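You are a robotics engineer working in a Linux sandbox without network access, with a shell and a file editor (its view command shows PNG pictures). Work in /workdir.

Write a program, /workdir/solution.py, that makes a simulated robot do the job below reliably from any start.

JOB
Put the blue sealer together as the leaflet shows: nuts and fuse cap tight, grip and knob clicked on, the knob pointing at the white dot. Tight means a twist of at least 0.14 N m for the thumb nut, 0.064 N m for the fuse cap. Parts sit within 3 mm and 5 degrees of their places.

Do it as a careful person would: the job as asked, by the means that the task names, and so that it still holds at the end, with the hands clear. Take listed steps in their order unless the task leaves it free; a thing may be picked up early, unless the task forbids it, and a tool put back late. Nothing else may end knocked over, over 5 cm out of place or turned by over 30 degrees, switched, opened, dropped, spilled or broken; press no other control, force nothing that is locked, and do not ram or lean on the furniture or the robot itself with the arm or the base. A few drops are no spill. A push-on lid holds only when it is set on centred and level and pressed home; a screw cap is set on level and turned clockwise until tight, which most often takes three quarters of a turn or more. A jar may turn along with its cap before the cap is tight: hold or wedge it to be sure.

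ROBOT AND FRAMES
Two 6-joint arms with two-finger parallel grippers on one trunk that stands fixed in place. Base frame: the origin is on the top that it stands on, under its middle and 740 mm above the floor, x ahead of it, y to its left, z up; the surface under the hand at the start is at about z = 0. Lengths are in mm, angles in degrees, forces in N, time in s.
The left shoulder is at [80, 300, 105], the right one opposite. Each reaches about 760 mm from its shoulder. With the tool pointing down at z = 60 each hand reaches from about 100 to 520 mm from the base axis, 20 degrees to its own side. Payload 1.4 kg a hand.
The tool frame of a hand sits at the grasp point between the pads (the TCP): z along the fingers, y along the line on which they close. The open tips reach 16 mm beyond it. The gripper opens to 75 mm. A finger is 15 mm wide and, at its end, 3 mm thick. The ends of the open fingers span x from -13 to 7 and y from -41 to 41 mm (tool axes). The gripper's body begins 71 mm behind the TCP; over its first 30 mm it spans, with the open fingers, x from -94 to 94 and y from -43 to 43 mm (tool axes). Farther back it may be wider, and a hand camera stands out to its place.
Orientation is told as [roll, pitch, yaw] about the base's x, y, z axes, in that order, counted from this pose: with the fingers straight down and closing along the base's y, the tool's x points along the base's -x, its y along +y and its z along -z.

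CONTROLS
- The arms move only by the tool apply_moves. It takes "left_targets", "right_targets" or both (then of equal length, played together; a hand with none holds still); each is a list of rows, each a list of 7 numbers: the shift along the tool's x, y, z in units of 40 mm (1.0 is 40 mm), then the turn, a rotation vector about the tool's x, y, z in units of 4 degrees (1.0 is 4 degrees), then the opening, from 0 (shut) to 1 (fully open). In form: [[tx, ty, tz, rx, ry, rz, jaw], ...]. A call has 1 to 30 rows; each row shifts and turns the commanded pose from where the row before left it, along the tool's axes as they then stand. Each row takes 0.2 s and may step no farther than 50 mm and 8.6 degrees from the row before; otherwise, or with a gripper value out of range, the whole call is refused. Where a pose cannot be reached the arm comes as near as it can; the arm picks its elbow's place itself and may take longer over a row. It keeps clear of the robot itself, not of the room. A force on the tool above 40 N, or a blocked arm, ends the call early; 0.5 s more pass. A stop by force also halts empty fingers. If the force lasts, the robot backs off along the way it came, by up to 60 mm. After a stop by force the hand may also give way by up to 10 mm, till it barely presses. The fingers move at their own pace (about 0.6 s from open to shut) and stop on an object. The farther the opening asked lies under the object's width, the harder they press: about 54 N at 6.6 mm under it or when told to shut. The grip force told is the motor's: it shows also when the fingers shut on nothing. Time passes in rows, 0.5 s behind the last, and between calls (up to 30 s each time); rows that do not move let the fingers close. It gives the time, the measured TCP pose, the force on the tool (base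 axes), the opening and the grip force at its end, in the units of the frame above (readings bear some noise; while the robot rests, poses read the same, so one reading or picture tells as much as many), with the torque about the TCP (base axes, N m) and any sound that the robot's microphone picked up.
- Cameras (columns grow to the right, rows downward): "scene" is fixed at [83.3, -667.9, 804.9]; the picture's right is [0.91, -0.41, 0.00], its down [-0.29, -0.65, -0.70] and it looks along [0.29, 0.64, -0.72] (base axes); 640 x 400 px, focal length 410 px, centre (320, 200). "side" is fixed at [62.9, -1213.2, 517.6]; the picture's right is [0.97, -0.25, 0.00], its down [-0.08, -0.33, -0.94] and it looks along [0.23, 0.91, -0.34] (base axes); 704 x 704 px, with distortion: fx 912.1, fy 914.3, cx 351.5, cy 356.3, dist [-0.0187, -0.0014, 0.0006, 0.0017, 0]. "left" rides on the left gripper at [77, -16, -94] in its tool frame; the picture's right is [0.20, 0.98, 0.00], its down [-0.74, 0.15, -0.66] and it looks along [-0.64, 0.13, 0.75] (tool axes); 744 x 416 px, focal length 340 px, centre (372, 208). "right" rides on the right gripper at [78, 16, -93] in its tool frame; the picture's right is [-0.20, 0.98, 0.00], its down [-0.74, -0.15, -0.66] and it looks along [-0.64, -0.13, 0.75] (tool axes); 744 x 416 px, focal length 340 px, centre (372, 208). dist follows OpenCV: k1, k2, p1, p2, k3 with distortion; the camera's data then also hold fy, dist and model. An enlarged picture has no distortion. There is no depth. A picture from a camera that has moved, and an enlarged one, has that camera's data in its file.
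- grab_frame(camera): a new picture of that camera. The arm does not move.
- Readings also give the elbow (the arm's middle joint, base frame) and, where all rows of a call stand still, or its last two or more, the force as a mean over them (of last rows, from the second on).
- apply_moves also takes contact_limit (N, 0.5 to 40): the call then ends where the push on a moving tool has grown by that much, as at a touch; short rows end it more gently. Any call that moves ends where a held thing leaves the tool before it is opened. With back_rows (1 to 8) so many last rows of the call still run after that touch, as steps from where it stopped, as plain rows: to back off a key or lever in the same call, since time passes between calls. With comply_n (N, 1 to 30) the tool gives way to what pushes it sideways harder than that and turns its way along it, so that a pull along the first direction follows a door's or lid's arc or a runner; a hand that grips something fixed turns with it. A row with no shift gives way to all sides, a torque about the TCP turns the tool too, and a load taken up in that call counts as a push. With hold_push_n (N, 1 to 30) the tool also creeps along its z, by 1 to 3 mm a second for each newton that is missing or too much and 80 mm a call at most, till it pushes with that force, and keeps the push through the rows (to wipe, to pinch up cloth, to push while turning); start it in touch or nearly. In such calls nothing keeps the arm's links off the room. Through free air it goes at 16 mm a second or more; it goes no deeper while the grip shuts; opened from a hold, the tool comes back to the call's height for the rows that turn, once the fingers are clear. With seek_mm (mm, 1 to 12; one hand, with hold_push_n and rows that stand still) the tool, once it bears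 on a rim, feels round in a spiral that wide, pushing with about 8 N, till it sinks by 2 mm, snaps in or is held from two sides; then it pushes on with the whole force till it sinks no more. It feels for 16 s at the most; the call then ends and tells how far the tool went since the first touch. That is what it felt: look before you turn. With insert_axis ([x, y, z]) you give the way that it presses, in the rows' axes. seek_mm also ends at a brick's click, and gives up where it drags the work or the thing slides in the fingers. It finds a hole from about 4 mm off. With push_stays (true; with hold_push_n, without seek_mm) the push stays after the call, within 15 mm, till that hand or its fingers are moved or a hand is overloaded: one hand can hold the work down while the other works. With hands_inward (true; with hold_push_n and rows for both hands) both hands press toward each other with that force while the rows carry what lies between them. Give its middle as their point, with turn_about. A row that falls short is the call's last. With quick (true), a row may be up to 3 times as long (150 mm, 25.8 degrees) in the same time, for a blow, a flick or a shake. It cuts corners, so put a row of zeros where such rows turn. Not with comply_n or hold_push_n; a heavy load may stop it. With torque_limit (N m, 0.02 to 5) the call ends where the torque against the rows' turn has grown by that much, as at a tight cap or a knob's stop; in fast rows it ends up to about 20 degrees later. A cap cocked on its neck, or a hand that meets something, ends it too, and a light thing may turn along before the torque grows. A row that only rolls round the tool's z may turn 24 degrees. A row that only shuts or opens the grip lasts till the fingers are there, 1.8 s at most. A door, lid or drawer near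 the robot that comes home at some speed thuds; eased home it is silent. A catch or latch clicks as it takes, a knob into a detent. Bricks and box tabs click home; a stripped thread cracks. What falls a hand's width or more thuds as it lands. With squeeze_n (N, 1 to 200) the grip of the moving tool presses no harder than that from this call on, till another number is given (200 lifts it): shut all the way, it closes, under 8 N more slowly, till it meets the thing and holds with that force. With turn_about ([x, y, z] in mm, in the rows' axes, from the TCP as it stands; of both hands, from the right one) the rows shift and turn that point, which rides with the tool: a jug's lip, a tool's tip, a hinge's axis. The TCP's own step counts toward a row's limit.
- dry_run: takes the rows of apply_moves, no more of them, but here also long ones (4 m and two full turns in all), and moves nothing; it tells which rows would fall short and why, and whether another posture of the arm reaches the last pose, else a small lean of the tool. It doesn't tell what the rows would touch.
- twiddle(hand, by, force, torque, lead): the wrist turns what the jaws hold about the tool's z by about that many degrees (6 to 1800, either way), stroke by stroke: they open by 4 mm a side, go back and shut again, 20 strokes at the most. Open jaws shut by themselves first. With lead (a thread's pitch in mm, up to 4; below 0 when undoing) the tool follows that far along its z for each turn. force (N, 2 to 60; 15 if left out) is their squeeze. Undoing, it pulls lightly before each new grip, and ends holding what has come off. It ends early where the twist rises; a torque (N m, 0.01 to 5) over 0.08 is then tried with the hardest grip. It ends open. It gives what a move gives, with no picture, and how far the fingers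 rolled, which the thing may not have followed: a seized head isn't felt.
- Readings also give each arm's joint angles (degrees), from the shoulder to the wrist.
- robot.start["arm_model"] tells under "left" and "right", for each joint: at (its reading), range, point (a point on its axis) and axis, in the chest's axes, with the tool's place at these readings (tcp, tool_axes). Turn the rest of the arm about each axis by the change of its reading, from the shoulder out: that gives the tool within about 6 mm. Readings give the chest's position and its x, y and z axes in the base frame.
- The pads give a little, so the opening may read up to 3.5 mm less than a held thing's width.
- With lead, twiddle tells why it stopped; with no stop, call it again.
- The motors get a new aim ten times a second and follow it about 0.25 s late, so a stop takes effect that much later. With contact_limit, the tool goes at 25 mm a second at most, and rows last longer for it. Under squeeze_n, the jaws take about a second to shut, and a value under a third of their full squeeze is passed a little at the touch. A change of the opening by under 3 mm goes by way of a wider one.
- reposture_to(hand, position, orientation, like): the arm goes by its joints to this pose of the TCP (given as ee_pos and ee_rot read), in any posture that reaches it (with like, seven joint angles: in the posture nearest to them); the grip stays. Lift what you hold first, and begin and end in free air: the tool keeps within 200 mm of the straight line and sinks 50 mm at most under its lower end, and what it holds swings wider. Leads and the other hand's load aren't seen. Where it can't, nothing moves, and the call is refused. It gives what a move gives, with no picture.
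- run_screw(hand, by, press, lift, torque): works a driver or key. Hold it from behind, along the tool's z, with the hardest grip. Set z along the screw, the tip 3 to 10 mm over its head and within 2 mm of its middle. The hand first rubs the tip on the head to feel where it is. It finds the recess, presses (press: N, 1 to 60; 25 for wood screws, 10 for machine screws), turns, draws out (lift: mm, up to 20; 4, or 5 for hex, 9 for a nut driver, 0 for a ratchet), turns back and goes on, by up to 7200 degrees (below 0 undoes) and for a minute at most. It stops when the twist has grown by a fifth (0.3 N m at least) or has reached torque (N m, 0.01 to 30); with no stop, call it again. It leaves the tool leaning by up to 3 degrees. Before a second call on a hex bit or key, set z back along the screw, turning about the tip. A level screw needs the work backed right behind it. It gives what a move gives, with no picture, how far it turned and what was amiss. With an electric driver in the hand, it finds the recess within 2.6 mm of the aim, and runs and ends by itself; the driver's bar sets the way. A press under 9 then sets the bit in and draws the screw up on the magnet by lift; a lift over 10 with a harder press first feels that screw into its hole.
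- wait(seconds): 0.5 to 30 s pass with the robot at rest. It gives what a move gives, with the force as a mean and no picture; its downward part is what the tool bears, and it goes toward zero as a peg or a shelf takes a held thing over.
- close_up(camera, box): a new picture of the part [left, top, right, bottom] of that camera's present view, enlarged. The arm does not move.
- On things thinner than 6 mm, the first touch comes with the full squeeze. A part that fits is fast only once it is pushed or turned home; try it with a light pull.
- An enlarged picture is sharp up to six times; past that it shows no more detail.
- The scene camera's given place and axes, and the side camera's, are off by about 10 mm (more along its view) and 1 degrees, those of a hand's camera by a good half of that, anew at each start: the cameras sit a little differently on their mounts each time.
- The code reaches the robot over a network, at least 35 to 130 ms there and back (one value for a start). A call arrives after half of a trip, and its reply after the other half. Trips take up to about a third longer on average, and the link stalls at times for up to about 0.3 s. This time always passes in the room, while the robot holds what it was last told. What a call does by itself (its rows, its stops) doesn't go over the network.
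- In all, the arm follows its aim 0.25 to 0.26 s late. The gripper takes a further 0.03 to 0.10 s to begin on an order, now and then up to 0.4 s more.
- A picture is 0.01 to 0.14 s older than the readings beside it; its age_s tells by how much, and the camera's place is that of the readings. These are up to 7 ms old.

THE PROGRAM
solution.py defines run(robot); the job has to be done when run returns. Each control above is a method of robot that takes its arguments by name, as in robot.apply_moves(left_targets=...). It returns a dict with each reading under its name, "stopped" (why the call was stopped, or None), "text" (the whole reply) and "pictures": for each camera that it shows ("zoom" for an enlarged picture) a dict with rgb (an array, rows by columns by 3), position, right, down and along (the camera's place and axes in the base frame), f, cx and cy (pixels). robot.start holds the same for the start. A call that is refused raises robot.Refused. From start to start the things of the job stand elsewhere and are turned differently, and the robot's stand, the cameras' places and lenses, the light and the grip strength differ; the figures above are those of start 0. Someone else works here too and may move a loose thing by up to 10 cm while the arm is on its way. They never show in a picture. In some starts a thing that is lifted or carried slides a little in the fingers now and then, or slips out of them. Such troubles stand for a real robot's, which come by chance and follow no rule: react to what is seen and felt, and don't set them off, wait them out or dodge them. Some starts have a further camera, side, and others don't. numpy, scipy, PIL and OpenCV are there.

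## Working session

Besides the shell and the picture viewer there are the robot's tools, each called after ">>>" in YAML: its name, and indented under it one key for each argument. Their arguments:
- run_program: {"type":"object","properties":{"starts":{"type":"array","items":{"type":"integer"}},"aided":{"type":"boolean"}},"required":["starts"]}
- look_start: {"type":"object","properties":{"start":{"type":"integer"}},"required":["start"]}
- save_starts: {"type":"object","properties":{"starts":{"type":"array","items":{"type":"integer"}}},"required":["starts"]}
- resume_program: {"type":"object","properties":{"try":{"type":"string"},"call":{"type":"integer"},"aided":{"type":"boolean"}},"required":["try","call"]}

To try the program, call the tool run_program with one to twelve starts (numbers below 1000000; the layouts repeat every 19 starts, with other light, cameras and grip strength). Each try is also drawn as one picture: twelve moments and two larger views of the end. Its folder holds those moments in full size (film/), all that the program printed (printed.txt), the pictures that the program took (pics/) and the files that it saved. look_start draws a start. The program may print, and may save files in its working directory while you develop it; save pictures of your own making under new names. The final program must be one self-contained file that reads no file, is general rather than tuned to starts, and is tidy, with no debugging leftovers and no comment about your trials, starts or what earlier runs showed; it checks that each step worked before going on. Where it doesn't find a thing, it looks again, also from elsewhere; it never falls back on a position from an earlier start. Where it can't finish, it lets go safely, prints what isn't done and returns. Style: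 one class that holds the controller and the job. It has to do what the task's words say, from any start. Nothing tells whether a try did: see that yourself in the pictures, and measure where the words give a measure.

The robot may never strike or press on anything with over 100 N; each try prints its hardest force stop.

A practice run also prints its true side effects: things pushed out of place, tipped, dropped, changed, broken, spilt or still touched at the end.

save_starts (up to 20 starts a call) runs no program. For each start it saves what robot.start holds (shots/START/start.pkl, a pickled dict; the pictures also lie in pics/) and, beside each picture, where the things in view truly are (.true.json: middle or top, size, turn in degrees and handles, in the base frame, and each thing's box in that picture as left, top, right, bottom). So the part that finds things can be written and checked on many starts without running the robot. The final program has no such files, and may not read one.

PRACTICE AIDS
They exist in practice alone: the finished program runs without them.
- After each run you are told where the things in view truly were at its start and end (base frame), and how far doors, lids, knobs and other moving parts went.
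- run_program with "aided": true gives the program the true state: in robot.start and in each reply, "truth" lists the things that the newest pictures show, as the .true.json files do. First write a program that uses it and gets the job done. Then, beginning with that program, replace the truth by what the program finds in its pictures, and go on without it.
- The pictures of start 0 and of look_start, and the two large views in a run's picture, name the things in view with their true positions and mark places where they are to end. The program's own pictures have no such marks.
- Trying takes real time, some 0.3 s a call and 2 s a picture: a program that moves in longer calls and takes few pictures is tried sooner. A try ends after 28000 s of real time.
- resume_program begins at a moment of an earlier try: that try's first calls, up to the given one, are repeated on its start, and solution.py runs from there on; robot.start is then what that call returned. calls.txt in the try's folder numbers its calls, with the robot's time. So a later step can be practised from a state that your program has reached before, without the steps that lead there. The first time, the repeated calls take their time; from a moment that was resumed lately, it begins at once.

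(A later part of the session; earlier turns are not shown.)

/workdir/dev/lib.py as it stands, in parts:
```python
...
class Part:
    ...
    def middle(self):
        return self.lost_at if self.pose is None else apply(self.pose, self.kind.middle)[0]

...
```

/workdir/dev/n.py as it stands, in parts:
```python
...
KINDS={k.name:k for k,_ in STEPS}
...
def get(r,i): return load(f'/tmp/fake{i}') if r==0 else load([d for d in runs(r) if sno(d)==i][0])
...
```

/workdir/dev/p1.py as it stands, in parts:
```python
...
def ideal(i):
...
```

```bash
cd /workdir/dev; export OMP_NUM_THREADS=1; (STEPS='[4,10]' DROPS='timer knob' timeout 400 python -u fake.py 3 > /tmp/f3.txt 2>&1 &) ; python - <<'E'
from n import *
D=get(0,7)
for n in D['notes']:
    if n[2] in('checked',) or n[2] in KINDS: print(n[0],*[np.round(x,2) if not isinstance(x,str) else x for x in n[2:]])
from p1 import ideal
for p in ideal(7).parts: print(p.kind.name,p.middle())
E
sleep 200; cat /tmp/f3.txt
```

```text
35 checked timer knob 0.75 0.91 0.0 [ 457.3 -341.4    8.4] [ 457.  -342.     8.4]
37 checked clamp strip 0.79 0.9 0.0 [ 527.9 -298.     4. ] [ 527.9 -298.     4.1]
39 checked thumb nut 0.81 0.79 0.0 [ 294.1 -251.9    9. ] [ 294. -252.    9.]
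41 checked clamp strip 0.65 0.89 0.0 [ 430. -216.    4.] [ 429.9 -216.     4.2]
43 checked thumb nut 0.82 0.82 0.0 [ 380.  -210.1    9. ] [ 380. -210.    9.]
45 checked thumb nut 0.81 0.81 0.0 [ 330.9 -186.     9. ] [ 331. -186.    9.]
47 checked thumb nut 0.82 0.81 0.0 [ 290.9 -167.8    9. ] [ 291. -168.    9.]
50 checked pressure arm 0.37 0.38 0.0 [192.   13.1  23.1] [191.9  12.9  23.5]
52 checked insulating bar 0.35 0.4 0.0 [203.9 266.1   7. ] [204.  266.    7.1]
54 checked heating element 0.33 0.36 0.0 [387. 298.  18.] [387.1 298.   18.1]
56 checked hinge pin 0.83 0.92 0.0 [288.8 373.5   6.7] [288.6 373.1   6.8]
58 checked hinge pin 0.81 0.88 0.0 [287.8 367.3  14.7] [287.4 370.6  14.6]
58 palm grip [ 187. -190.   13.] 0.99 [0. 0. 1.]
58 hinge pin [288.8 373.5   6.7] 0.92 [-0.1  0.   1. ]
58 strip cover [599.2 333.2   8.5] 0.92 [ 0. -0.  1.]
58 timer knob [ 457.3 -341.4    8.4] 0.91 [0. 0. 1.]
58 clamp strip [ 527.9 -298.     4. ] 0.9 [ 0. -0.  1.]
58 clamp strip [ 430. -216.    4.] 0.89 [-0. -0.  1.]
58 thumb nut [ 380.  -210.1    9. ] 0.82 [-0. -0.  1.]
58 thumb nut [ 290.9 -167.8    9. ] 0.81 [-0. -0.  1.]
58 thumb nut [ 330.9 -186.     9. ] 0.81 [-0. -0.  1.]
58 thumb nut [ 294.1 -251.9    9. ] 0.79 [-0.  0.  1.]
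58 fuse cap [ 387.  -326.    10.7] 0.94 [ 0. -0.  1.]
67 palm grip [ 187. -190.   13.] 0.99 [0. 0. 1.]
67 hinge pin [288.8 373.5   6.7] 0.92 [-0.1  0.   1. ]
67 strip cover [599.2 333.2   8.5] 0.92 [ 0. -0.  1.]
67 timer knob [ 457.3 -341.4    8.4] 0.91 [0. 0. 1.]
67 clamp strip [ 527.9 -298.     4. ] 0.9 [ 0. -0.  1.]
67 clamp strip [ 430. -216.    4.] 0.89 [-0. -0.  1.]
67 thumb nut [ 380.  -210.1    9. ] 0.82 [-0. -0.  1.]
67 thumb nut [ 290.9 -167.8    9. ] 0.81 [-0. -0.  1.]
67 thumb nut [ 330.9 -186.     9. ] 0.81 [-0. -0.  1.]
67 thumb nut [ 294.1 -251.9    9. ] 0.79 [-0.  0.  1.]
67 fuse cap [ 387.  -326.    10.7] 0.94 [ 0. -0.  1.]
76 palm grip [ 187. -190.   13.] 0.99 [0. 0. 1.]
76 hinge pin [288.8 373.5   6.7] 0.92 [-0.1  0.   1. ]
76 strip cover [599.2 333.2   8.5] 0.92 [ 0. -0.  1.]
76 timer knob [ 457.3 -341.4    8.4] 0.91 [0. 0. 1.]
76 clamp strip [ 527.9 -298.     4. ] 0.9 [ 0. -0.  1.]
76 clamp strip [ 430. -216.    4.] 0.89 [-0. -0.  1.]
76 thumb nut [ 380.  -210.1    9. ] 0.82 [-0. -0.  1.]
76 thumb nut [ 290.9 -167.8    9. ] 0.81 [-0. -0.  1.]
76 thumb nut [ 330.9 -186.     9. ] 0.81 [-0. -0.  1.]
76 thumb nut [ 294.1 -251.9    9. ] 0.79 [-0.  0.  1.]
76 fuse cap [ 387.  -326.    10.7] 0.94 [ 0. -0.  1.]
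insulating bar [204. 266.   7.]
heating element [387. 298.  18.]
thumb nut [ 291. -168.    9.]
thumb nut [ 294. -252.    9.]
strip cover [599.  333.    8.5]
clamp strip [ 430. -216.    4.]
clamp strip [ 528. -298.    4.]
thumb nut [ 380. -210.    9.]
thumb nut [ 331. -186.    9.]
fuse [336.9 371.5  24. ]
timer knob [ 457.  -342.     8.5]
fuse cap [ 387.  -326.    10.7]
pressure arm [192.  13.  23.]
hinge pin [288.6 373.    6.7]
palm grip [ 187. -190.   13.]
== strip cover True 58 10
FAKE drop timer knob [-1.  0.  0.] [295.  32.  14.]
Setback: the timer knob slipped out of the left hand
```

```bash
cd /workdir/src; cat c_models.py
```

```text
# ---------------------------------------------------------------- models

def hand_bodies(opening):
    """The fingers and the gripper's body in the tool's frame."""
    tip = [(3.8, 0, 16.3), (-4.7, 0, 16.3), (5.55, 2.75, 15), (-4.7, 2.75, 15)]
    knee = [(8.4, 0.1, -11.9), (5.9, 7.35, -11.9), (-27.3, 0.1, -11.9), (-27.3, 6.35, -11.9)]
    root = [(6.95, 3.25, -50.9), (6.95, 22.6, -50.9), (-62.7, 3.25, -50.9), (-62.7, 12, -50.9)]
    slide = [(x, y, z) for x, wide in ((9, 24), (-95, 12)) for y in (1.5, wide) for z in (-53, -72)]
    bodies = [box((-95, 24), (-46, 46), (-90, -67))]
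    for side in (1, -1):
        for corners, tint in ((tip + knee, "black"), (knee + root, "black"), (slide, None)):
            bodies.append(solid(np.add(corners, (0, opening / 2, 0)) * (1, side, 1), tint))
    return bodies


def base_bodies():
    """The sealer's base. Origin: on its top, midway between the terminals; x to the hinge, y to the back."""
    bodies = [box((-125, 165), (-40, 39.9), (-47.5, 0), "blue", 4.3), box((-85, 85.9), (-88, -30), (-47.5, 0), "blue", 4.3),
              box((-73, 73), (-9.6, 9.6), (0, 4)), rod((-58, -62, 0), 7.95, 0, 16, "unblue", 0.3),
              disc((-58, -62, 16), 3.75), rod((55, -62, 0), 2.95, 0, 11.5, "any", 1),
              disc((55, -82, 0), 2.5, "white"), disc((5, -72, 0.3), 4, "red")]
    for side in (-1, 1):
        cheek = [(145 + 12 * np.cos(a), y * side, 27.7 + 12 * np.sin(a)) for a in np.linspace(0, np.pi, 19) for y in (15, 23)]
        bodies += [rod((92 * side, 0, 0), 7.9, 0, 8, "white", 0.4), rod((92 * side, 0, 0), 2.4, 8, 24.4, "brass", 0.7),
                   rod((0, 25.5 * side, 0), 2.4, 0, 18.6, "any", 0.7),
                   rod((52 * side, 25.5, 0), 2.4, 0, 6.2, "any", 1), rod((52 * side, -25.5, 0), 2.4, 0, 6.2, "any", 1),
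                   box((145 + 12 * side, 145 + 15.5 * side), (-15, 15), (0, 27)),
                   solid(cheek + [(x, y * side, 0) for x in (133, 157) for y in (15, 23)], "any", creases=True),
                   disc((145, 15 * side, 27.7), 3.5, axis=Y), disc((145, 23 * side, 27.7), 3.5, axis=Y)]
    return bodies


BASE, BASE_HEIGHT = base_bodies(), 50
BASE_TOP = grid([-125, -60, 20, 90, 160], [-85, -40, 0, 40], [0])
LINK_BODIES = {1: [box((-38, 38), (-38, 38), (-20, 300))], 2: [box((-35, 280), (-38, 38), (-35, 98))],
               3: [box((-35, 105), (-38, 38), (-110, 0))], 6: [box((-98, 0), (-50, 50), (-205, -67)), box((0, 104), (-42, 42), (-135, -78))]}
STAND = [box((-55, 55), (-55, 55), (0, 900))] + [box((15, 108), (y - 48, y + 48), (0, 145)) for y in (-300, 300)]

LEAFLET = [box((0, 1), (-210, 210), (6, 307), "white"), box((2, 160), (-150, 150), (0, 305))]
LEANING = turn(Y, 30)
NEXT_PLACE = [box((0, 200), (-500, 0), (0, 320))]
BOARD = [box((-100, 100), (-55, 55), (0, 8), "tan", 0.7), rod((-60, -30, 0), 8.7, 8, 20, "any", 0.4, creases=True),
         box((39.5, 60), (-23, 8), (8, 20), "any", creases=True), box((46, 54), (-45.5, -34), (8, 13.4), "any")] + [
    box((x - 4.8, x + 4.8), (20.5, 50), (8, 19.1), "any", creases=True) for x in (-55.3, 55.3)]
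AHEAD, UP, TIP = np.array([1.0, 0, 0]), np.array([0, 0, 1.0]), 16.3
TRUSTED = 0.3
PINCH = shift(z=TIP - 4)
UPSIDE_DOWN, ON_SIDE, TOPPLED = turn(X, 180), turn(X, 90), turn(Y, 90)


def along(z, *xs):
    return [(x, 0, z) for x in sorted({*xs, *np.negative(xs)})]


def extent(bodies, pose=SAME):
    """The lowest and the highest corner of the box round a model."""
    corners = np.vstack([apply(pose, body.corners) + way * body.soft for body in bodies for way in (-1, 1)])
    return corners.min(0), corners.max(0)


def grounded(bodies, pose):
    """The pose, raised so that the model touches the table."""
    return shift(z=-extent(bodies, pose)[0][Z]) @ pose


def grasps_of(bodies, period, long, width, depth, pinches, lying=SAME):
    """The tool's poses for pinching a part across a `width` at one of the `pinches`, from above as it is `lying`, with
    the fingertips `depth` beyond. Also: those poses once the pads have squared the part up, and how awkward they are."""
    low, high = extent(bodies, lying)
    yaws = [0] if period < 360 and lying is SAME else [0, 180] if long or lying is TOPPLED else np.arange(0, 360, 15 if period else 360)
    at, yaw, skew, tilt, lean = grid(range(len(pinches)), yaws, spaced(15 * long, 15), np.arange(-50, 60 - 20 * long, 10), spaced(20, 10)).T
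    points = apply(lying, pinches)[at.astype(int)]
    tips, sideways = points[:, Z] - low[Z] - depth * np.cos(np.radians(tilt)), abs(np.sin(np.radians(lean)))
    lowest = (points[:, Z] - low[Z] - depth).clip(1.2, 3.3)
    rise = (np.maximum(lowest, 1.2 + (width / 2 + 5.5) * sideways) + 4.7 * abs(np.sin(np.radians(tilt))) - tips).clip(0)
    overlap = (high - low)[Z] - tips - rise - width / 2 * sideways
    keep = overlap > 1
    at = inverse(lying) @ shift(*(points + np.outer(rise, UP)).T)
    poses, squared = (at @ turn(Z, yaw + k * skew) @ turn(Y, tilt) @ turn(X, k * lean) @ DOWN @ shift(z=depth - TIP) for k in (1, 0))
    rough = (lean != 0) | (skew != 0) | (lying is not SAME and lying is not TOPPLED)
    awkward = abs(points[:, X]) * long / 60 + abs(lean) / 8 + abs(skew) / 10 + (4 - overlap).clip(0) + 6 * (depth < 0)
    return [x[keep] for x in (poses, squared, np.full(len(keep), width), rough, awkward)]


def kind_of(name, bodies, period, holds, entry, drop=0.0, rests=None, lean=0, way=UP, play=2.2, squeeze=200, twist=0.0, clicks=False, pushes=0):
    """A kind of part. It stands on its origin and looks the same after a turn by `period`. It is taken by one of
    its `holds` (see grasps_of), the first of which serves to fit it, and may lie as they or its `rests` say.
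    Let go on the table with a `lean`, it still falls into its first rest.
    It comes to its place against `way`, can first touch `entry` short of it, is let go `drop` short of it
    and is taken to be there when it is seen less than `play` from it and has clicked or had its `pushes`."""
    low, high = extent(bodies)
    radius, long = (high - low)[1:].max() / 2, bool(high[X] - low[X] > 50)
    inset = np.eye(3)[X if long else Z] * ((high - low) / 2 - radius).clip(0)
    grasps, squared, widths, rough, awkward = map(np.concatenate, zip(*(grasps_of(bodies, period, long, *hold) for hold in holds)))
    rests = [grounded(bodies, rest) for rest in rests or [SAME] + [hold[3] for hold in holds[1:]]]
    stopovers = [(rests[0], 0, 1.5), (rests[0], lean, 2.5)][:1 + bool(lean)] + [(rests[-1], 0, 40), (TOPPLED, 15, 80), (UPSIDE_DOWN, 0, 120)] * (not long)
    return SimpleNamespace(
        name=name, bodies=bodies, period=period, width=holds[0][0], entry=entry, drop=drop, rests=rests, way=way, play=play,
        squeeze=squeeze, twist=twist, clicks=clicks, pushes=pushes, long=long, low=low, high=high, middle=(low + high) / 2,
        ends=grid([low[X], high[X]] if long else [0], [0], [0]), turns=turn(Z, np.arange(0, 360, max(period, 15))),
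        balls=beads((low + high) / 2 - inset, (low + high) / 2 + inset, radius, int((high - low)[X if long else Z] / radius)),
        stopovers=[(grounded(bodies, turn(Y, tilt) @ rest), grounded(bodies, rest), cost) for rest, tilt, cost in stopovers],
        grasps=grasps, squared=squared, widths=widths, rough=rough, awkward=awkward)


def round_holds(width, z, depth):
    return [(width, depth, [(0, 0, z)], lying) for lying in (SAME, UPSIDE_DOWN, TOPPLED)]


def lever_bodies():
    lug = [(132 + 11 * np.cos(a), y, 11 - 11 * np.sin(a)) for a in np.linspace(0, np.pi, 19) for y in (-14, 14)]
    return [box((-143, 140.5), (-14, 14), (21, 36), "blue", 3), box((-78, 52), (-6, 6), (3.5, 21), "any", weight=0.5),
            box((-78, 52), (-6, 6), (0, 3.5), "red"), solid([*lug, *grid((121, 143), (-14, 14), [22])], "any", creases=True),
            rod((-121.5, 0, 0), 3.8, 36, 46, "unblue", 1, weight=4), *(disc((132, y, 11), 3.5, axis=Y, weight=3) for y in (-14, 14))]


STATIONS = (0, 15, 30, 45, 57)
BAR = kind_of("insulating bar", [box((-70, 70), (-7, 7), (0, 14), "red", 0.7)], 180, [(14, 4, along(10, *STATIONS))], 4)
ELEMENT = kind_of(
    "heating element", [box((-84, 84), (-2, 2), (6.6, 7.3), "any", weight=0.3)] + [
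        body for x in (-92, 92) for body in (rod((x, 0, 0), 7.9, 0, 8, "red", 0.4), disc((x, 0, 8), 3.2), disc((x, 0, 0), 3.2))], 180,
    [(4, 5, along(7, 0, 18, 36)), (15.8, 3, along(4, 92), UPSIDE_DOWN), (8, 4, along(4, 92), ON_SIDE)], 16.4, drop=7, play=4)
NUT = kind_of(
    "thumb nut", [lathe((0, 0, 0), [(10.4, 8.3), (11, 8.9), (11, 16.4), (10, 18)], "brass"), rod((0, 0, 0), 6.1, 0, 8.3, "brass"),
                  disc((0, 0, 18), 2.8), disc((0, 0, 18), 10, weight=0.5), disc((0, 0, 0), 2.8), disc((0, 0, 0), 6)], 0,
    round_holds(21.4, 13, 4), 9.6, drop=4.6, rests=[SAME, UPSIDE_DOWN, TOPPLED, turn(Y, 62.5)], lean=13, twist=0.14)
COVER = kind_of(
    "strip cover", [box((-68, 68), (-12.3, 12.3), (0, 17), "tan", 0.1, creases=True), box((-68, 68), (-20.5, 20.5), (0, 1), "tan")], 180,
    [(24.6, 5, along(10, *STATIONS)), (41, 5, along(1, *STATIONS), UPSIDE_DOWN), (17, 6, np.add(along(8.5, *STATIONS), (0, 9, 0)), ON_SIDE)],
    18.6, rests=[SAME, UPSIDE_DOWN, turn(X, 117)], play=1.8)
STRIP = kind_of(
    "clamp strip", [box((-65, 65), (-10, 10), (0, 8), "grey", 0.3, creases=True)] + [
        disc((x, 0, z), 2.9, weight=3) for x in (-52, 0, 52) for z in (0, 8)], 180,
    [(20, 3, along(6.5, *STATIONS)), (8, 5, along(4, *STATIONS), ON_SIDE)], 17.6, drop=13.6)
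FUSE = kind_of("fuse", [rod((0, 0, 0), 2.9, 0.1, 31.9, "grey"), *(disc((0, 0, z), 2.95, weight=2.5) for z in (0, 5.9, 26.1, 32))], 0,
               [(6, 4, [(0, 0, 24)]), (6, 3, [(0, 0, 26)], TOPPLED)], 16, play=5, squeeze=12)
FUSE.turns, FUSE.stopovers = np.vstack([FUSE.turns, shift(z=32) @ UPSIDE_DOWN @ FUSE.turns]), FUSE.stopovers[1:2]
KNOB = kind_of(
    "timer knob", [lathe((0, 0, 0), [(12.9, 2), (12.75, 16), (12.4, 16.5)], "grey", weight=0.4), disc((0, 0, 16.5), 12.6),
                   rod((0, 0, 0), 14.15, 0, 1.9, "any", weight=0.4), disc((0, 0, 0), 3),
                   box((-1.15, 1.15), (-12, -0.1), (16.5, 16.9), "red", weight=3)], 360,
    round_holds(26, 10.5, 4.5), 11.5, drop=2, lean=35, clicks=True, pushes=4)
CAP = kind_of("fuse cap", [lathe((0, 0, 0), [(9.6, 0.2), (9.7, 18.5), (9.1, 21.6)], "black"), disc((0, 0, 21.6), 9, weight=0.5),
                           disc((0, 0, 0.2), 4.2, weight=0.5)], 0, round_holds(19.4, 14, 5), 17, drop=2.5, lean=22, twist=0.064)
LEVER = kind_of("pressure arm", lever_bodies(), 360, [(28, 6, along(29, 0, 20, 40, 60)), (28, 6, along(26, 0, 20, 40, 60), UPSIDE_DOWN)] + [
    (36, 8, along(18, 0, 20, 40), turn(X, roll)) for roll in (90, -90)], 22, rests=[SAME, turn(Y, 2.2) @ UPSIDE_DOWN, ON_SIDE, turn(X, -90)])
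PIN = kind_of(
    "hinge pin", [lathe((0, 0, 0), [(8.4, -15), (8.9, -14.5), (8.9, -0.5), (8.4, 0)], "black", axis=X),
                  lathe((0, 0, 0), [(3, 0), (3, 47), (1.5, 49)], "any", axis=X, weight=0.7)], 360,
    [(17.8, 5, [(-8.5, 0, 0)]), (15, -3.6, [(-7.5, 0, 0)], turn(Z, 90)), (17.8, 5, [(-7.5, 0, 0)], turn(Y, -90))], 49, drop=1,
    rests=[turn(Y, 7), turn(Y, -90)], lean=-40, way=np.array([0, -1.0, 0]), play=4, pushes=1)
PIN.turns = turn(X, spaced(45, 15))
GRIP = kind_of("palm grip", [lathe((0, 0, 0), [(19.2, 13.4), (19.6, 15), (19.6, 20.7), (16.9, 23.5), (8, 25.2), (1, 26)], "black"),
                             rod((0, 0, 0), 15.4, 0, 13.4, "black"), disc((0, 0, 0), 4, weight=0.5)], 0,
               round_holds(39.2, 17, 8), 10, drop=2, rests=[SAME, UPSIDE_DOWN, TOPPLED, turn(Y, 74)], lean=28, clicks=True, pushes=4)
PEG, HINGE = shift(-121.5, 0, 36), shift(145, -23, 27.7) @ turn(Z, 90)

# The leaflet's steps: each part with its place on the base.
STEPS = [(BAR, SAME), (ELEMENT, shift(z=8)), (NUT, shift(92, 0, 16)), (NUT, shift(-92, 0, 16)), (COVER, SAME),
         (STRIP, shift(0, 25.5, 1)), (STRIP, shift(0, -25.5, 1)), (NUT, shift(0, 25.5, 9)), (NUT, shift(0, -25.5, 9)),
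         (FUSE, shift(-58, -62)), (KNOB, shift(55, -62)), (CAP, shift(-58, -62, 15.2)), (LEVER, shift(13, 0, 16.9)),
         (PIN, HINGE), (GRIP, shift(13, 0, 16.9) @ PEG)]


def pointed(view, pose):
    """The knob's pose, turned so that its pointer lies where a picture shows red."""
    poses = pose @ turn(Z, np.arange(0, 360, 4))
    colours = sample(view.rgb, project(view, apply(poses, grid([0], np.arange(-9, -3), [16.8]))))
    pose = poses[cv2.GaussianBlur((np.log(colours + 8) @ TINTS["red"]).mean(1), (1, 5), 0).argmax()]
    pointer, score = fit([view], KNOB.bodies[-1:], pose, (1.5, 1.5, 0.1, 0.1, 0.1, 12), 5)
    return pose @ turn(Z, yaw_of(inverse(pose) @ pointer) * (score > 0.4))


def jostled(views, kind, pose, blur, shifts, turns):
    """The best of the poses that come from shifting a part and turning it about its middle, and its score."""
    pivot = shift(*apply(pose, kind.middle)[0])
    motions = nudge(np.c_[np.repeat(shifts, len(turns), 0), np.tile(turns, (len(shifts), 1))])
    return search(views, kind.bodies, pose, step_between(pose, pivot @ motions @ inverse(pivot) @ pose), max(blur, 1))


def centred(kind, pose, middle):
    return shift(*middle - apply(pose, kind.middle)[0]) @ pose


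def identify(views, kind, guess):
    """How a part lies that may have come to rest in any way, from a picture from above and one from aside.
    Gives its pose and how well they show it."""
    middle, eye = apply(guess, kind.middle)[0], place_of(views[0].camera)
    pixel, found = views[0].focal / length(eye - middle), []
    for rest in kind.rests:
        yaws = yaw_of(guess) + np.array([0, 180]) if kind.long else np.arange(0, 360, 360 if abs(rest[Z, Z]) > 0.9 else 15)
        shifts = grid(spaced(14, 2), spaced(14, 2), spaced(20, 20)) @ np.array([(1, 0, 0), (0, 1, 0), unit(eye - middle)])
        coarse = [jostled(views[:1], kind, centred(kind, turn(Z, yaw) @ rest, middle), 1.2 * pixel, shifts, np.outer(spaced(6 * kind.long, 1.5), UP))
                  for yaw in yaws]
        for pose, _ in sorted(coarse, key=lambda result: -result[1])[:2]:
            sight, across = unit(eye - apply(pose, kind.middle)[0]), unit(np.cross(UP, pose[:3, X if kind.long else Z] + 1e-3))
            pose = jostled(views, kind, pose, 1.5 * pixel, np.outer(spaced(40, 2), sight), np.outer(spaced(36 * kind.long, 2), across))[0]
            for size in (2, 1):
                pose = jostled(views, kind, pose, 0.7 * size * pixel, grid(*[spaced(size, size)] * 3), np.zeros((1, 3)))[0]
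                pose = fit(views, kind.bodies, pose, (4, 4, 4, 8, 8, 8), max(4, size * pixel))[0]
            pose = pointed(views[0], pose) if kind is KNOB and pose[Z, Z] > 0.9 else pose
            fits = [fit([view], kind.bodies, pose, (1.5, 1.5, 1.5, 1, 1, 1), max(4, pixel))[0] for view in views]
            found.append((fits[0], np.mean([likeness(view, kind.bodies, seen) for view, seen in zip(views, fits)])))
    pose, score = max(found, key=lambda result: result[1])
    return settled(kind, pose, eye), score


def settled(kind, pose, eye):
    """The pose, moved along the line of sight and laid flat if that is nearly how it would rest on the table."""
    if not kind.long and abs(pose[Z, Z]) < 0.7:
        pose = pose @ turn(Z, np.degrees(np.arctan2(-pose[Z, Y], -pose[Z, X])))
    middle, rest = apply(pose, kind.middle)[0], max(kind.rests, key=lambda rest: rest[Z, :3] @ pose[Z, :3])
    flat = turn(Z, yaw_of(pose @ inverse(rest))) @ rest
    height = apply(flat, kind.middle)[0, Z]
    if abs(middle[Z] - height) > 8 or length(step_between(flat, pose)[3 + kind.long:]) > (5 if kind.long else 25):
        return pose
    return centred(kind, flat, middle + (eye - middle) * (height - middle[Z]) / (eye - middle)[Z])


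def sight_part(views, kind, guess, start, slack, axes, loyalty=0.0):
    """Fits a part to pairs of whole and enlarged pictures, near a guess and near another start. The second fit
    wins only if it is better by `loyalty` for each millimetre that it lies from the first."""
    fits = [fit(views if kind.long else views[1::2], kind.bodies, guess, slack, 4, pose, axes) for pose in (guess, start)]
    near, far = (np.mean([agreement(view, kind.bodies, pose, 1.2) for view in views[1::2]]) for pose, _ in fits)
    jump = length(apply(fits[0][0], kind.balls[:, :3]) - apply(fits[1][0], kind.balls[:, :3])).max()
    pose, score = fits[int(far > near + 0.01 + loyalty * min(jump, 6))]
    return pointed(views[1], pose) if kind is KNOB and pose[Z, Z] > 0.9 else pose, score


def sight_moved(views, kind, guess, trials, slack):
    """Fits a part that may have been moved from a guess by some trial motions, which are tried in turns."""
    pose, views = guess, [coarsened(view, guess) for view in views]
    for motions in trials:
        pose = search(views[1::2], kind.bodies, pose, step_between(pose, motions @ pose), 1.8)[0]
    return sight_part(views, kind, guess, pose, slack, guess)


def trust_in(views, kind, pose):
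    """How well the pictures from the holding hand and from the other bear out a part's pose, also along its length."""
    own, other = (search([view], kind.bodies, pose, np.zeros((1, 6)), 1.2, 28)[1] for view in views[1::2])
    ends = search(views[1::2], kind.bodies, pose, np.zeros((1, 6)), 1.5, 25, AHEAD)[1] if kind.long else 1
    return min(other, (own + other) / 2, ends + 0.12)


def sight_held(views, kind, tool, guess):
    """The pose of a part between the pads and the trust in it. It is sought near a guess, across the hand's own
    line of sight and then along it, and farther afield if that finds nothing to trust."""
    pinch, compact = tool @ PINCH, kind is PIN or not kind.long

    def moved(pose, some, steps, blur=1.5):
        pivot = pinch if kind.long else shift(*apply(pose, kind.middle)[0] - place_of(tool)) @ tool
        return search(some, kind.bodies, pose, step_between(pose, pivot @ nudge(steps) @ inverse(pivot) @ pose), blur)[0]

    def fitted(prior, start):
        slack, axes = ((3, 1.2, 2, 0.05, 4, 1.5), prior) if kind.long else ((3, 1, 2, 0.3, 3, 0.3), tool)
        pose = sight_part(views, kind, prior, start, slack, axes, 0.012 * compact)[0]
        return pose, trust_in(views, kind, pose)

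    pose, eye = guess, place_of(inverse(tool) @ views[0].camera)
    sight = unit((apply(inverse(tool) @ guess, kind.middle)[0] * compact - eye) * (1, 0, 1))
    for some, deep, across in ((views[1:2], spaced(10, 5), spaced(9, 0.75)), (views[1::2], spaced(12, 0.75), spaced(1.5, 0.75))):
        steps = grid(deep, spaced(0.7, 0.7), across, [0], spaced(15, 1.5), [0])
        steps[:, :3] = steps[:, :3] @ np.array([sight, (0, 1, 0), np.cross(sight, (0, 1, 0))])
        pose = moved(pose, some, steps)
    near = fitted(guess, pose)
    if near[1] > TRUSTED + 0.15:
        return near
    if compact:
        steps = grid(spaced(14, 1), [0], spaced(14, 1), [0], spaced(12, 4), [0])
        starts = [moved(pinch @ turn(Y, tilt) @ inverse(pinch) @ guess, views[1::2], steps) for tilt in spaced(90, 30)]
    else:
        steps = np.outer(spaced(10.5, 0.75), np.eye(6)[X])
        starts = [search(views[1::2], kind.bodies, near[0] @ shift(x), steps, 1.5, 25, AHEAD)[0] for x in spaced(40, 20)]
    far = max((fitted(start, start) for start in starts), key=lambda result: result[1])
    return far if far[1] > max(near[1] + 0.2, 0.6 if compact else 0.4) else near


def between_pads(in_hand, grasp):
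    """How a part can sit between flat pads: as a grasp says, but for a shift along them and a turn about their axis."""
    x, _, z, _, tilt, _ = step_between(PINCH, in_hand @ grasp @ PINCH)
    return PINCH @ shift(x, 0, z) @ turn(Y, tilt) @ inverse(grasp @ PINCH)
```

```bash
cd /workdir/dev; export OMP_NUM_THREADS=1; python n.py 0 3 | cut -c1-200 | grep -v guess | sed -n 18,60p
```

```text
62 58 inspect strip cover 0.97 [ 0.1 -0.2 -0.7 -0.8 -0.2  0. ] [0.91, 0.91]
62 58 done strip cover True
65 64 examined timer knob [0.9] [333.  -17.9   8.5] [-0. -0.  1.]
65 64 plan timer knob left 1.08 True False 1.0 False
67 70 before timer knob 0.9 [-0.  -0.  -0.   0.4 -0.2  0.3] 67
   arr | 0.0
71 76 table -0.0 0.01
   arr | 0.0
75 81 gripped timer knob 25 [-0. -0. -0.  0.  0.  0.]
76 83 lifted 16.0
78 87 setback Setback('the timer knob slipped out of the left hand')
85 93 inspect timer knob 0.13 [  0.1   1.7  -1.1   0.5   0.4 -21. ] [0.15, 0.03]
94 107 examined timer knob [0.41] [425.8 189.7  60.8] [-1. -0.  0.]
94 107 checked timer knob 0.56 0.46 0.0 [427.1 191.8  64.2] [425.8 189.7  60.8]
98 114 examined timer knob [0.23] [440.8 165.4  85.1] [-1.   0.   0.1]
98 114 checked timer knob 0.56 0.34 0.0 [463.  162.5  64.1] [440.8 165.4  85.1]
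102 122 examined timer knob [0.14] [407.2 209.   91.3] [ 0. -0. -1.]
102 122 checked timer knob 0.55 0.28 0.0 [416.5 191.1  78.1] [407.2 209.   91.3]
110 131 examined timer knob [0.34] [384.6 418.6  90.1] [-1. -0.  0.]
110 131 checked timer knob 0.62 0.43 0.0 [367.3 429.5  64.2] [384.6 418.6  90.1]
114 135 examined timer knob [0.18] [322.  345.5 113.6] [ 0.1  0.2 -1. ]
114 135 checked timer knob 0.6 0.32 0.0 [339.8 353.7  78.1] [322.  345.5 113.6]
118 138 examined timer knob [0.22] [438.2 169.1  69.5] [-1.   0.  -0.1]
118 138 checked timer knob 0.62 0.36 0.08 [440.9 164.7  64.1] [438.2 169.1  69.5]
130 149 examined timer knob [0.26] [335.3 244.8  42.5] [-1.  -0.   0.1]
130 149 checked timer knob 0.58 0.37 0.0 [344.7 241.   64.2] [335.3 244.8  42.5]
134 155 examined timer knob [0.39] [393.5 211.6  72.9] [-1.   0.  -0.1]
134 155 checked timer knob 0.53 0.44 0.0 [385.1 215.7  64.2] [393.5 211.6  72.9]
138 159 examined timer knob [0.19] [382.6 191.1  77.9] [-1.   0.  -0.2]
138 159 checked timer knob 0.5 0.29 0.0 [384.1 211.4  78.2] [382.6 191.1  77.9]
142 164 examined timer knob [0.2] [415.7 188.   50.9] [ 0. -0.  1.]
150 176 examined timer knob [0.34] [346.6 295.2  88. ] [-1.   0.  -0.1]
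150 176 checked timer knob 0.7 0.46 0.0 [337.6 309.6  78.2] [346.6 295.2  88. ]
154 182 examined timer knob [0.31] [336.6 276.7  71.4] [-1.  -0.  -0.1]
154 182 checked timer knob 0.67 0.43 0.0 [339.  278.9  64.1] [336.6 276.7  71.4]
158 189 examined timer knob [0.32] [336.5 267.2 116.2] [-1. -0.  0.]
158 189 checked timer knob 0.63 0.42 0.0 [338.4 279.7  78.1] [336.5 267.2 116.2]
174 211 examined timer knob [0.07] [328.  332.5  64.4] [-1.   0.  -0.1]
174 211 checked timer knob 0.6 0.25 0.0 [337.6 315.9  64.2] [328.  332.5  64.4]
178 215 examined timer knob [0.31] [402.5 190.   79.8] [-1.  -0.   0.1]
178 215 checked timer knob 0.56 0.39 0.0 [386.4 199.6  78.2] [402.5 190.   79.8]
182 221 examined timer knob [0.38] [437.1 162.3  82.7] [-1.  0. -0.]
182 221 checked timer knob 0.54 0.44 0.0 [424.1 163.2  78.1] [437.1 162.3  82.7]
```

```bash
cd /workdir/src; cat b_vision.py
```

```text
# ---------------------------------------------------------------- bodies and pictures

# What makes a material stand out from what lies round it: weights on the logarithms of red, green and blue.
TINTS = {"blue": (-1, 0, 1), "unblue": (1, 0, -1), "brass": (0.5, 0.5, -1), "tan": (0.5, 0.5, -1), "red": (1, -0.5, -0.5),
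         "black": (-0.4, -0.4, -0.2), "white": (0.6, 0.4, 0), "grey": (0, 0, 0), "any": (0, 0, 0), None: (0, 0, 0)}
# The materials' own colours: the logarithms of red and of blue over green.
HUES = {"blue": (-0.45, 0.43), "brass": (0.21, -0.92), "tan": (0.24, -0.42), "red": (0.48, -0.35), "black": (0, 0), "grey": (0, 0),
        "white": (0, 0)}
LOGS = np.log(np.arange(256, dtype=np.float32) + 8)


def solid(corners, tint=None, soft=0.0, creases=False, weight=1.0):
    """A convex body: the hull of its corners, grown by `soft`. Without a tint it only hides things."""
    corners = np.asarray(corners, float)
    hull = ConvexHull(corners)
    face, gone = np.nonzero(hull.neighbors > np.arange(len(hull.neighbors))[:, None])
    one, other = hull.equations[face, :3], hull.equations[hull.neighbors[face, gone], :3]
    a, b = (corners[hull.simplices[face, (gone + k) % 3]] for k in (1, 2))
    cuts = (length(b - a) // 8 + 1).astype(int) * ((one * other).sum(1) < 0.99999)
    edge = np.repeat(np.arange(len(cuts)), cuts)
    pieces = (b - a)[edge] / cuts[edge, None]
    starts = a[edge] + pieces * (np.arange(len(edge)) - (np.cumsum(cuts) - cuts)[edge])[:, None]
    low, high = corners.min(0) - soft, corners.max(0) + soft
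    return SimpleNamespace(corners=corners, tint=tint, soft=soft, creases=creases, weight=weight, middle=(low + high) / 2,
                           half=(high - low) / 2, planes=np.unique(hull.equations.round(5), axis=0) - [0, 0, 0, soft],
                           starts=starts, pieces=pieces, one=one[edge], other=other[edge])


def box(x, y, z, tint=None, soft=0.0, **more):
    return solid(grid(*[(min(span) + soft, max(span) - soft) for span in (x, y, z)]), tint, soft, **more)


def lathe(at, profile, tint=None, axis=Z, **more):
    """A round body about the line through `at`; the profile lists (radius, height)."""
    corners = [(r * np.cos(a), r * np.sin(a), h) for r, h in profile for a in np.arange(36) * np.pi / 18]
    return solid(np.roll(corners, axis - Z, axis=1) + at, tint, **more)


def rod(at, radius, low, high, tint=None, bevel=0.0, **more):
    return lathe(at, [(radius, low), (radius, high - bevel), (radius - bevel, high)], tint, **more)


def disc(at, radius, tint="any", **more):
    """A round mark, or the mouth of a hole."""
    return rod(at, radius, -0.02, 0.02, tint, **more)


def placed(bodies, pose, tinted=False):
    """The larger bodies of a model, moved to a pose; unless they are `tinted`, as mere obstacles."""
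    return [solid(apply(pose, body.corners), body.tint if tinted else None, body.soft, body.creases) for body in bodies if body.half.min() > 0.3]


def edges_of(body, eye, focal, spacing):
    """Points about `spacing` pixels apart on the edges seen from `eye`, their normals, and which are on the rim."""
    rays = body.starts - eye
    first, second = (body.one * rays).sum(1) < 0, (body.other * rays).sum(1) < 0
    rim = first != second
    keep = np.flatnonzero(rim | first & second & ((body.one * body.other).sum(1) < 0.5) & body.creases)
    across = np.cross(body.pieces[keep], unit(rays[keep]))
    pixels = length(across) * focal / length(rays[keep])
    total = np.r_[0, np.cumsum(pixels)]
    marks = np.arange(spacing / 2, total[-1], spacing)
    i = np.searchsorted(total, marks) - 1
    edge = keep[i]
    normals = unit(across[i])
    normals *= np.sign((normals * (body.one + body.other)[edge]).sum(1))[:, None]
    points = body.starts[edge] + body.pieces[edge] * ((marks - total[i]) / pixels[i])[:, None]
    return points + body.soft * normals * rim[edge, None], normals, rim[edge]


def hidden_by(body, eye, points, margin=0.0):
    far = length(points - eye)
    rays = (points - eye) / far[:, None]
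    middle = body.middle - eye
    hit = middle @ middle - (rays @ middle) ** 2 < (length(body.half) + 2 * margin) ** 2
    if hit.any():
        slope = rays[hit] @ body.planes[:, :3].T
        cut = (margin - body.planes[:, :3] @ eye - body.planes[:, 3]) / np.where(abs(slope) < 1e-9, 1e-9, slope)
        enter, leave = np.where(slope <= -1e-9, cut, 0).max(1), np.where(slope > -1e-9, cut, np.inf).min(1)
        hit[hit] = (enter < leave) & (enter < far[hit] - 0.4)
    return hit


def hue_of(logs):
    return logs[..., ::2] - logs[..., 1:2]


def make_view(picture, camera, blockers=(), grey=(0, 0)):
    """A picture with its camera's pose, the things (bodies, pose, margin) that may block the sight and the hue of grey in it."""
    rgb = np.asarray(picture["rgb"], np.uint8)
    return SimpleNamespace(rgb=rgb, focal=picture["f"], centre=np.array([picture["cx"], picture["cy"]]) - 0.5,
                           size=np.array(rgb.shape[1::-1]), camera=camera, blockers=list(blockers), grey=grey)


def fineness(view, pose):
    """How many pixels a millimetre spans at a pose."""
    return view.focal / length(place_of(view.camera) - place_of(pose))


def coarsened(view, pose):
    """The view, with no more than three pixels to a millimetre at a pose: the models are no finer than that."""
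    scale = min(1, 3 / fineness(view, pose))
    rgb = cv2.resize(view.rgb, None, fx=scale, fy=scale, interpolation=cv2.INTER_AREA)
    return altered(view, rgb=rgb, focal=view.focal * scale, centre=(view.centre + 0.5) * scale - 0.5, size=np.array(rgb.shape[1::-1]))


def altered(view, **changes):
    return SimpleNamespace(**{**vars(view), **changes})


def project(view, points):
    local = apply(inverse(view.camera), points)
    return local[..., :2] / np.maximum(local[..., 2:], 1e-3) * view.focal + view.centre


def in_sight(view, points):
    pixels = project(view, points)
    seen = ((pixels > 3) & (pixels < view.size - 4)).all(1)
    for bodies, pose, margin in view.blockers:
        back = inverse(pose)
        eye, local = place_of(back @ view.camera), apply(back, points)
        for body in bodies:
            seen[seen] = ~hidden_by(body, eye, local[seen], margin)
    return seen


def on_level(view, pixel, z):
    ray = view.camera[:3, :3] @ np.r_[(pixel - view.centre) / view.focal, 1]
    return place_of(view.camera) + ray * (z - view.camera[2, 3]) / min(ray[2], -0.05)


def sample(image, pixels):
    pixels = np.asarray(pixels, np.float32)
    return cv2.remap(np.float32(image), pixels[..., 0], pixels[..., 1], cv2.INTER_LINEAR, borderMode=cv2.BORDER_REPLICATE)


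def outline(view, bodies, pose, spacing=4.0):
    """The edges of a model that a view should show: not those that are hidden or lie against their own material."""
    eye = place_of(inverse(pose) @ view.camera)
    found = {i: edges_of(body, eye, view.focal, spacing) for i, body in enumerate(bodies) if body.tint}
    owner = np.concatenate([np.full(len(edges[0]), i) for i, edges in found.items()])
    points, normals, rim = (np.concatenate(x) for x in zip(*found.values()))
    seen, tints = in_sight(view, apply(pose, points)), np.array([TINTS[body.tint] for body in bodies])[owner] * rim[:, None]
    behind = eye + 3 * (points + 0.5 * normals - eye)
    for i, body in enumerate(bodies):
        test = seen & (owner != i)
        alike = (tints[test] @ TINTS[body.tint] > 0) & (tints[test] == TINTS[body.tint]).all(1)
        seen[test] = ~hidden_by(body, eye, np.where(alike[:, None], behind[test], points[test]))
    owner, points = owner[seen], points[seen]
    return SimpleNamespace(view=view, owner=owner, points=points, pixels=project(view, apply(pose, points)),
                           normals=unit(normals[seen] @ (inverse(view.camera) @ pose)[:2, :3].T),
                           weights=np.array([body.weight for body in bodies])[owner], tints=tints[seen], rim=rim[seen])


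def trace(edges, reach):
    """Adds to an outline the edges that its picture shows across it, up to `reach` pixels away."""
    steps = np.arange(-reach - 3, reach + 4)
    lines = edges.pixels[:, None] + steps[:, None] * edges.normals[:, None]
    beside = edges.normals[:, None, ::-1] * [1, -1]
    colour = sum(np.split(sample(edges.view.rgb, np.vstack([lines + k * beside for k in (-1.2, 0, 1.2)])), 3)) / 3
    slope = length(colour[:, 3:-1] - colour[:, 1:-3])
    before, peak, after = slope[:, :-2], slope[:, 1:-1], slope[:, 2:]
    contrast = (peak / (colour[:, 3:-3].mean(2) + 25)) ** 2
    tint = np.einsum("nlc,nc->nl", np.log(colour + 8), edges.tints)
    stands_out = np.where(edges.tints.any(1)[:, None], np.clip((tint[:, :-6] - tint[:, 6:]) / 0.2, 0, 1), 1)
    edges.strength = ((peak > before) & (peak >= after)) * stands_out * contrast / (contrast + 0.12 ** 2)
    edges.offsets = steps[3:-3] + np.clip((before - after) / np.minimum(2 * (before + after - 2 * peak), -1e-6), -0.5, 0.5)
    return edges


def match(edges, pose, blur, growth=0.0):
    """How far each point lies from its edge (pixels), with the rim grown a little, how surely, and how that changes with the pose."""
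    local = inverse(edges.view.camera) @ pose
    points = apply(local, edges.points)
    flat = points[:, :2] / points[:, 2:]
    moved = ((flat * edges.view.focal + edges.view.centre - edges.pixels) * edges.normals).sum(1) + growth * edges.rim
    gaps = edges.offsets - moved[:, None]
    odds = edges.strength * np.exp(-0.5 * (gaps / blur) ** 2)
    total = odds.sum(1)
    push = np.c_[edges.normals, -(flat * edges.normals).sum(1)] * edges.view.focal / points[:, 2:] @ local[:3, :3]
    return (odds * gaps).sum(1) / (total + 1e-9), 1.2 * total / (total + 0.2), np.c_[push, np.radians(np.cross(edges.points, push))]


def fit(views, bodies, guess, slack, reach=6.0, start=None, axes=None):
    """Fits a model's edges to pictures. `slack` is how far the guess may be off along and about its axes (or those
    of `axes`) and `reach` how many pixels to search. Gives the pose and the share of its edges that were met."""
    pose, growth = guess if start is None else start, np.zeros(len(views))
    spin = np.kron(np.eye(2), guess[:3, :3].T @ (guess if axes is None else axes)[:3, :3])
    # Each picture may show the rim a little larger or smaller than the model has it, which tells nothing of the distance.
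    stiffness = block_diag(spin / np.square(slack) @ spin.T, *[(0.3 * fineness(view, guess)) ** -2 for view in views])
    for stage in np.geomspace(reach, 2.5, 2 + int(np.log2(reach / 2.5))):
        outlines = enumerate(outline(view, bodies, pose) for view in views)
        outlines = {i: trace(edges, int(1.5 * stage + 1)) for i, edges in outlines if len(edges.points)}
        if not outlines:
            return guess, 0.0
        weights = np.concatenate([edges.weights for edges in outlines.values()])
        rims = np.vstack([np.outer(edges.rim, np.eye(len(views))[i]) for i, edges in outlines.items()])
        for blur in np.geomspace(stage / 1.5, stage / 3, 6):
            gap, sure, change = map(np.concatenate, zip(*(match(edges, pose, blur, growth[i]) for i, edges in outlines.items())))
            trust, change = sure * weights / (2 * blur) ** 2, np.c_[change, rims]
            pull = change.T @ (trust * gap) - stiffness @ np.r_[step_between(guess, pose), growth]
            step = np.linalg.solve(change.T * trust @ change + stiffness, pull)
            pose, growth = pose @ nudge(step[:6]), growth + step[6:]
    return pose, float(sure @ weights / max(weights.sum(), 60))


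def edge_field(logs, tint, blur):
    """Which way a tint falls off at each pixel, as complex numbers up to 1; without a tint, with doubled angles."""
    level = cv2.GaussianBlur(logs @ np.float32(tint) if any(tint) else logs, (0, 0), blur)
    right, down = (cv2.Sobel(level, -1, k, 1 - k, scale=-(blur + 0.5) / 8) for k in (1, 0))
    if any(tint):
        size = np.sqrt(right ** 2 + down ** 2 + 0.08 ** 2)
        return cv2.merge([right / size, down / size]).view(np.complex64)[..., 0]
    xx, yy, xy = (product @ np.float32([0.3, 0.4, 0.3]) for product in (right * right, down * down, right * down))
    size = xx + yy + 0.04 ** 2
    return cv2.merge([(xx - yy) / size, 2 * xy / size]).view(np.complex64)[..., 0]


def search(views, bodies, pose, steps, blur, fewest=12, facing=None):
    """Of the poses that the steps lead to, the one whose edges the pictures bear out best, and how well (up to 1).
    Edges may be made to count only as far as they are `facing` along a direction of the model."""
    poses, scores, total = pose @ nudge(steps), np.zeros(len(steps)), 0
    for view in views:
        edges, frames = outline(view, bodies, pose, 1.5 + 2 * blur), np.float32(inverse(view.camera) @ poses)
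        if not len(edges.points):
            continue
        if facing is not None:
            edges.weights *= (unit(project(view, apply(pose, edges.points + facing)) - edges.pixels) * edges.normals).sum(1) ** 2
        total += edges.weights.sum()
        x, y, z = (frames[:, row] @ np.float32(np.c_[edges.points, np.ones(len(edges.points))]).T for row in range(3))
        u, v = ((p / z * view.focal + float(middle + 1.5)).clip(0, int(size) + 1).astype(np.int32)
                for p, middle, size in zip((x, y), view.centre, view.size))
        left, top = (max(0, p.min() - 3 - int(3 * blur)) for p in (u, v))
        logs = LOGS[view.rgb[top:v.max() + 3 + int(3 * blur), left:u.max() + 3 + int(3 * blur)]]
        cells = (v - top) * (logs.shape[1] + 2) + u - left
        for tint in np.unique(edges.tints, axis=0):
            some = (edges.tints == tint).all(1)
            normals = (edges.normals[some] @ [1, -1j]) ** (1 if any(tint) else 2) * edges.weights[some]
            scores += (np.pad(edge_field(logs, tint, blur), 1).take(cells[:, some]) @ np.complex64(normals)).real
    return poses[scores.argmax()], scores.max() / max(total, fewest)


def agreement(view, bodies, pose, blur):
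    return search([view], bodies, pose, np.zeros((1, 6)), blur)[1]


def steps_round(pose, view, across, depth=(0,), tilt=(0,), yaw=(0,), along=None):
    """Trial steps from a pose: along and across the thing, up and down the line of sight, and turns."""
    steps = grid(across if along is None else along, across, depth, tilt, tilt, yaw)
    steps[:, :3] = steps[:, :3] * [1, 1, 0] + steps[:, 2:3] * unit(place_of(inverse(pose) @ view.camera))
    return steps


def spaced(limit, step):
    return np.arange(-(limit // step), limit // step + 1) * float(step)


def flattened(views, area, level, scale):
    """The pictures laid flat at a level (logarithms of their colours), each with its share in every cell."""
    xs, ys = (np.arange(*span, scale) for span in area)
    coarse = grid(ys[2::5], xs[2::5], [level])[:, [1, 0, 2]]
    cells = np.array([(scale, 0, xs[0]), (0, scale, ys[0]), (0, 0, level), (0, 0, 1)])
    flats, worths = [], []
    for view in views:
        sight = place_of(view.camera) - coarse
        worth = (in_sight(view, coarse) * unit(sight)[:, 2].clip(0) ** 3 * (300 / length(sight)) ** 2).reshape(len(ys[2::5]), -1)
        if worth.any():
            lens = np.array([(view.focal, 0, view.centre[0], 0), (0, view.focal, view.centre[1], 0), (0, 0, 1, 0)])
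            flats.append(cv2.warpPerspective(LOGS[view.rgb], lens @ inverse(view.camera) @ cells, (len(xs), len(ys)),
                                             flags=cv2.WARP_INVERSE_MAP | cv2.INTER_LINEAR, borderMode=cv2.BORDER_REPLICATE))
            worths.append(cv2.resize(cv2.erode(np.float32(worth), np.ones((2, 2))), (len(xs), len(ys))))
    total = sum(worths) + 0.01
    return [(flat, worth / total) for flat, worth in zip(flats, worths)]


def scan(views, bodies, rest, area, period, count):
    """The likeliest places on the table for a model that lies as `rest` says, with their scores.
    The pictures are laid flat at the height of its outline, which is then tried at every place and turn."""
    above = SimpleNamespace(camera=shift(0, 0, 3000) @ turn(X, 180), focal=3000, centre=np.array([500, 500]),
                            size=np.array([1000, 1000]), blockers=[])
    edges = outline(above, bodies, rest, 2)
    points = apply(rest, edges.points)
    level, radius = np.median(points[:, 2]), length(points[:, :2]).max()
    scale = max(1.5, radius / 32)
    near = abs(points[:, 2] - level) < 12
    spots, normals = points[near, :2] @ [1, 1j] / scale, edges.normals[near] @ [1, -1j]
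    tints, weights = edges.tints[near], edges.weights[near] / edges.weights[near].sum()
    flats = flattened(views, area, level, scale)
    if not flats:
        return []
    size, half = flats[0][1].shape, int(radius / scale) + 2
    shape = [fft.next_fast_len(side + half) for side in size]
    spectra = {tuple(tint): fft.fft2(sum(edge_field(logs, tint, 0.9) * share for logs, share in flats), shape)
               for tint in np.unique(tints, axis=0)}
    best, yaws = np.zeros(size), np.zeros(size)
    for yaw in np.arange(0, max(period, 1), np.degrees(2 * scale / radius)):
        spin, product = np.exp(1j * np.radians(yaw)), 0
        for tint, spectrum in spectra.items():
            some = (tints == tint).all(1)
            at, stamp = (spots[some] * spin).round(), np.zeros(shape, np.complex64)
            np.add.at(stamp, (at.imag.astype(int), at.real.astype(int)), weights[some] * (normals[some] * spin) ** (1 if any(tint) else 2))
            product = product + spectrum * fft.fft2(stamp).conj()
        score = fft.ifft2(product).real[:size[0], :size[1]]
        best, yaws = np.maximum(best, score), np.where(score > best, yaw, yaws)
    peaks = np.argwhere((best == cv2.dilate(best, np.ones((half // 2 + 5,) * 2))) & (best > 0.1))
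    peaks = sorted(map(tuple, peaks), key=lambda peak: -best[peak])[:count]
    return [(shift(area[0][0] + column * scale, area[1][0] + row * scale) @ turn(Z, yaws[row, column]) @ rest, best[row, column])
            for row, column in peaks]


def corners_of(bodies, inward=0.0):
    return np.vstack([body.middle + (body.half - inward).clip(0) * grid([-1, 1], [-1, 1], [-1, 1]) for body in bodies])


def distance_to(bodies, points):
    """How far points lie outside the boxes round some bodies."""
    beyond = [abs(points - body.middle) - body.half for body in bodies]
    return np.min([length(each.clip(0)) + each.max(-1).clip(None, 0) for each in beyond], 0)


def marks_of(bodies):
    """A few points that stand for a model: its middle, its ends or its corners, by its size."""
    corners = np.vstack([body.corners for body in bodies if body.tint])
    low, high = corners.min(0), corners.max(0)
    return grid(*[(a, b) if b - a > 60 else [(a + b) / 2] for a, b in zip(low, high)])


def best_views(views, bodies, pose, count):
    """The views that show most of a model, from near and from above."""
    points = apply(pose, corners_of(bodies[:3], 3))
    points = np.vstack([points, (points + points.mean(0)) / 2])
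    sights = np.array([place_of(view.camera) - points.mean(0) for view in views])
    worth = np.array([in_sight(view, points).mean() ** 3 * view.focal for view in views]) * unit(sights)[:, 2] / length(sights).clip(200)
    return [views[i] for i in np.argsort(-worth)[:count] if worth[i] > max(0.1, 0.3 * worth.max())]


def likeness(view, bodies, pose):
    """How well a picture shows a model at a pose: by its edges, its main colour and how much of it is in sight."""
    pixel, edges = fineness(view, pose), outline(view, bodies, pose)
    main = next(body for body in bodies if body.tint in HUES)
    rim = edges.rim & np.array([body.tint == main.tint for body in bodies])[edges.owner]
    coloured = 0.5
    if rim.any():
        inside, outside = (np.log(sample(view.rgb, (edges.pixels + mm * pixel * edges.normals)[None, rim])[0] + 8) for mm in (-2.5, 6))
        coloured = np.interp(np.median(length(hue_of(inside) - view.grey - HUES[main.tint])), [0.25, 0.5], [1, 0.4])
        if main.tint == "black":
            coloured *= np.interp(np.median((inside - outside) @ TINTS["black"]), [0.12, 0.3], [0.4, 1])
    whole = outline(altered(view, blockers=[], centre=view.centre + 1000, size=view.size + 2000), bodies, pose)
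    shown = min(1, edges.weights.sum() / (0.7 * whole.weights.sum() + 1e-9))
    return agreement(view, bodies, pose, max(0.7, 0.45 * pixel)) * coloured * shown
```

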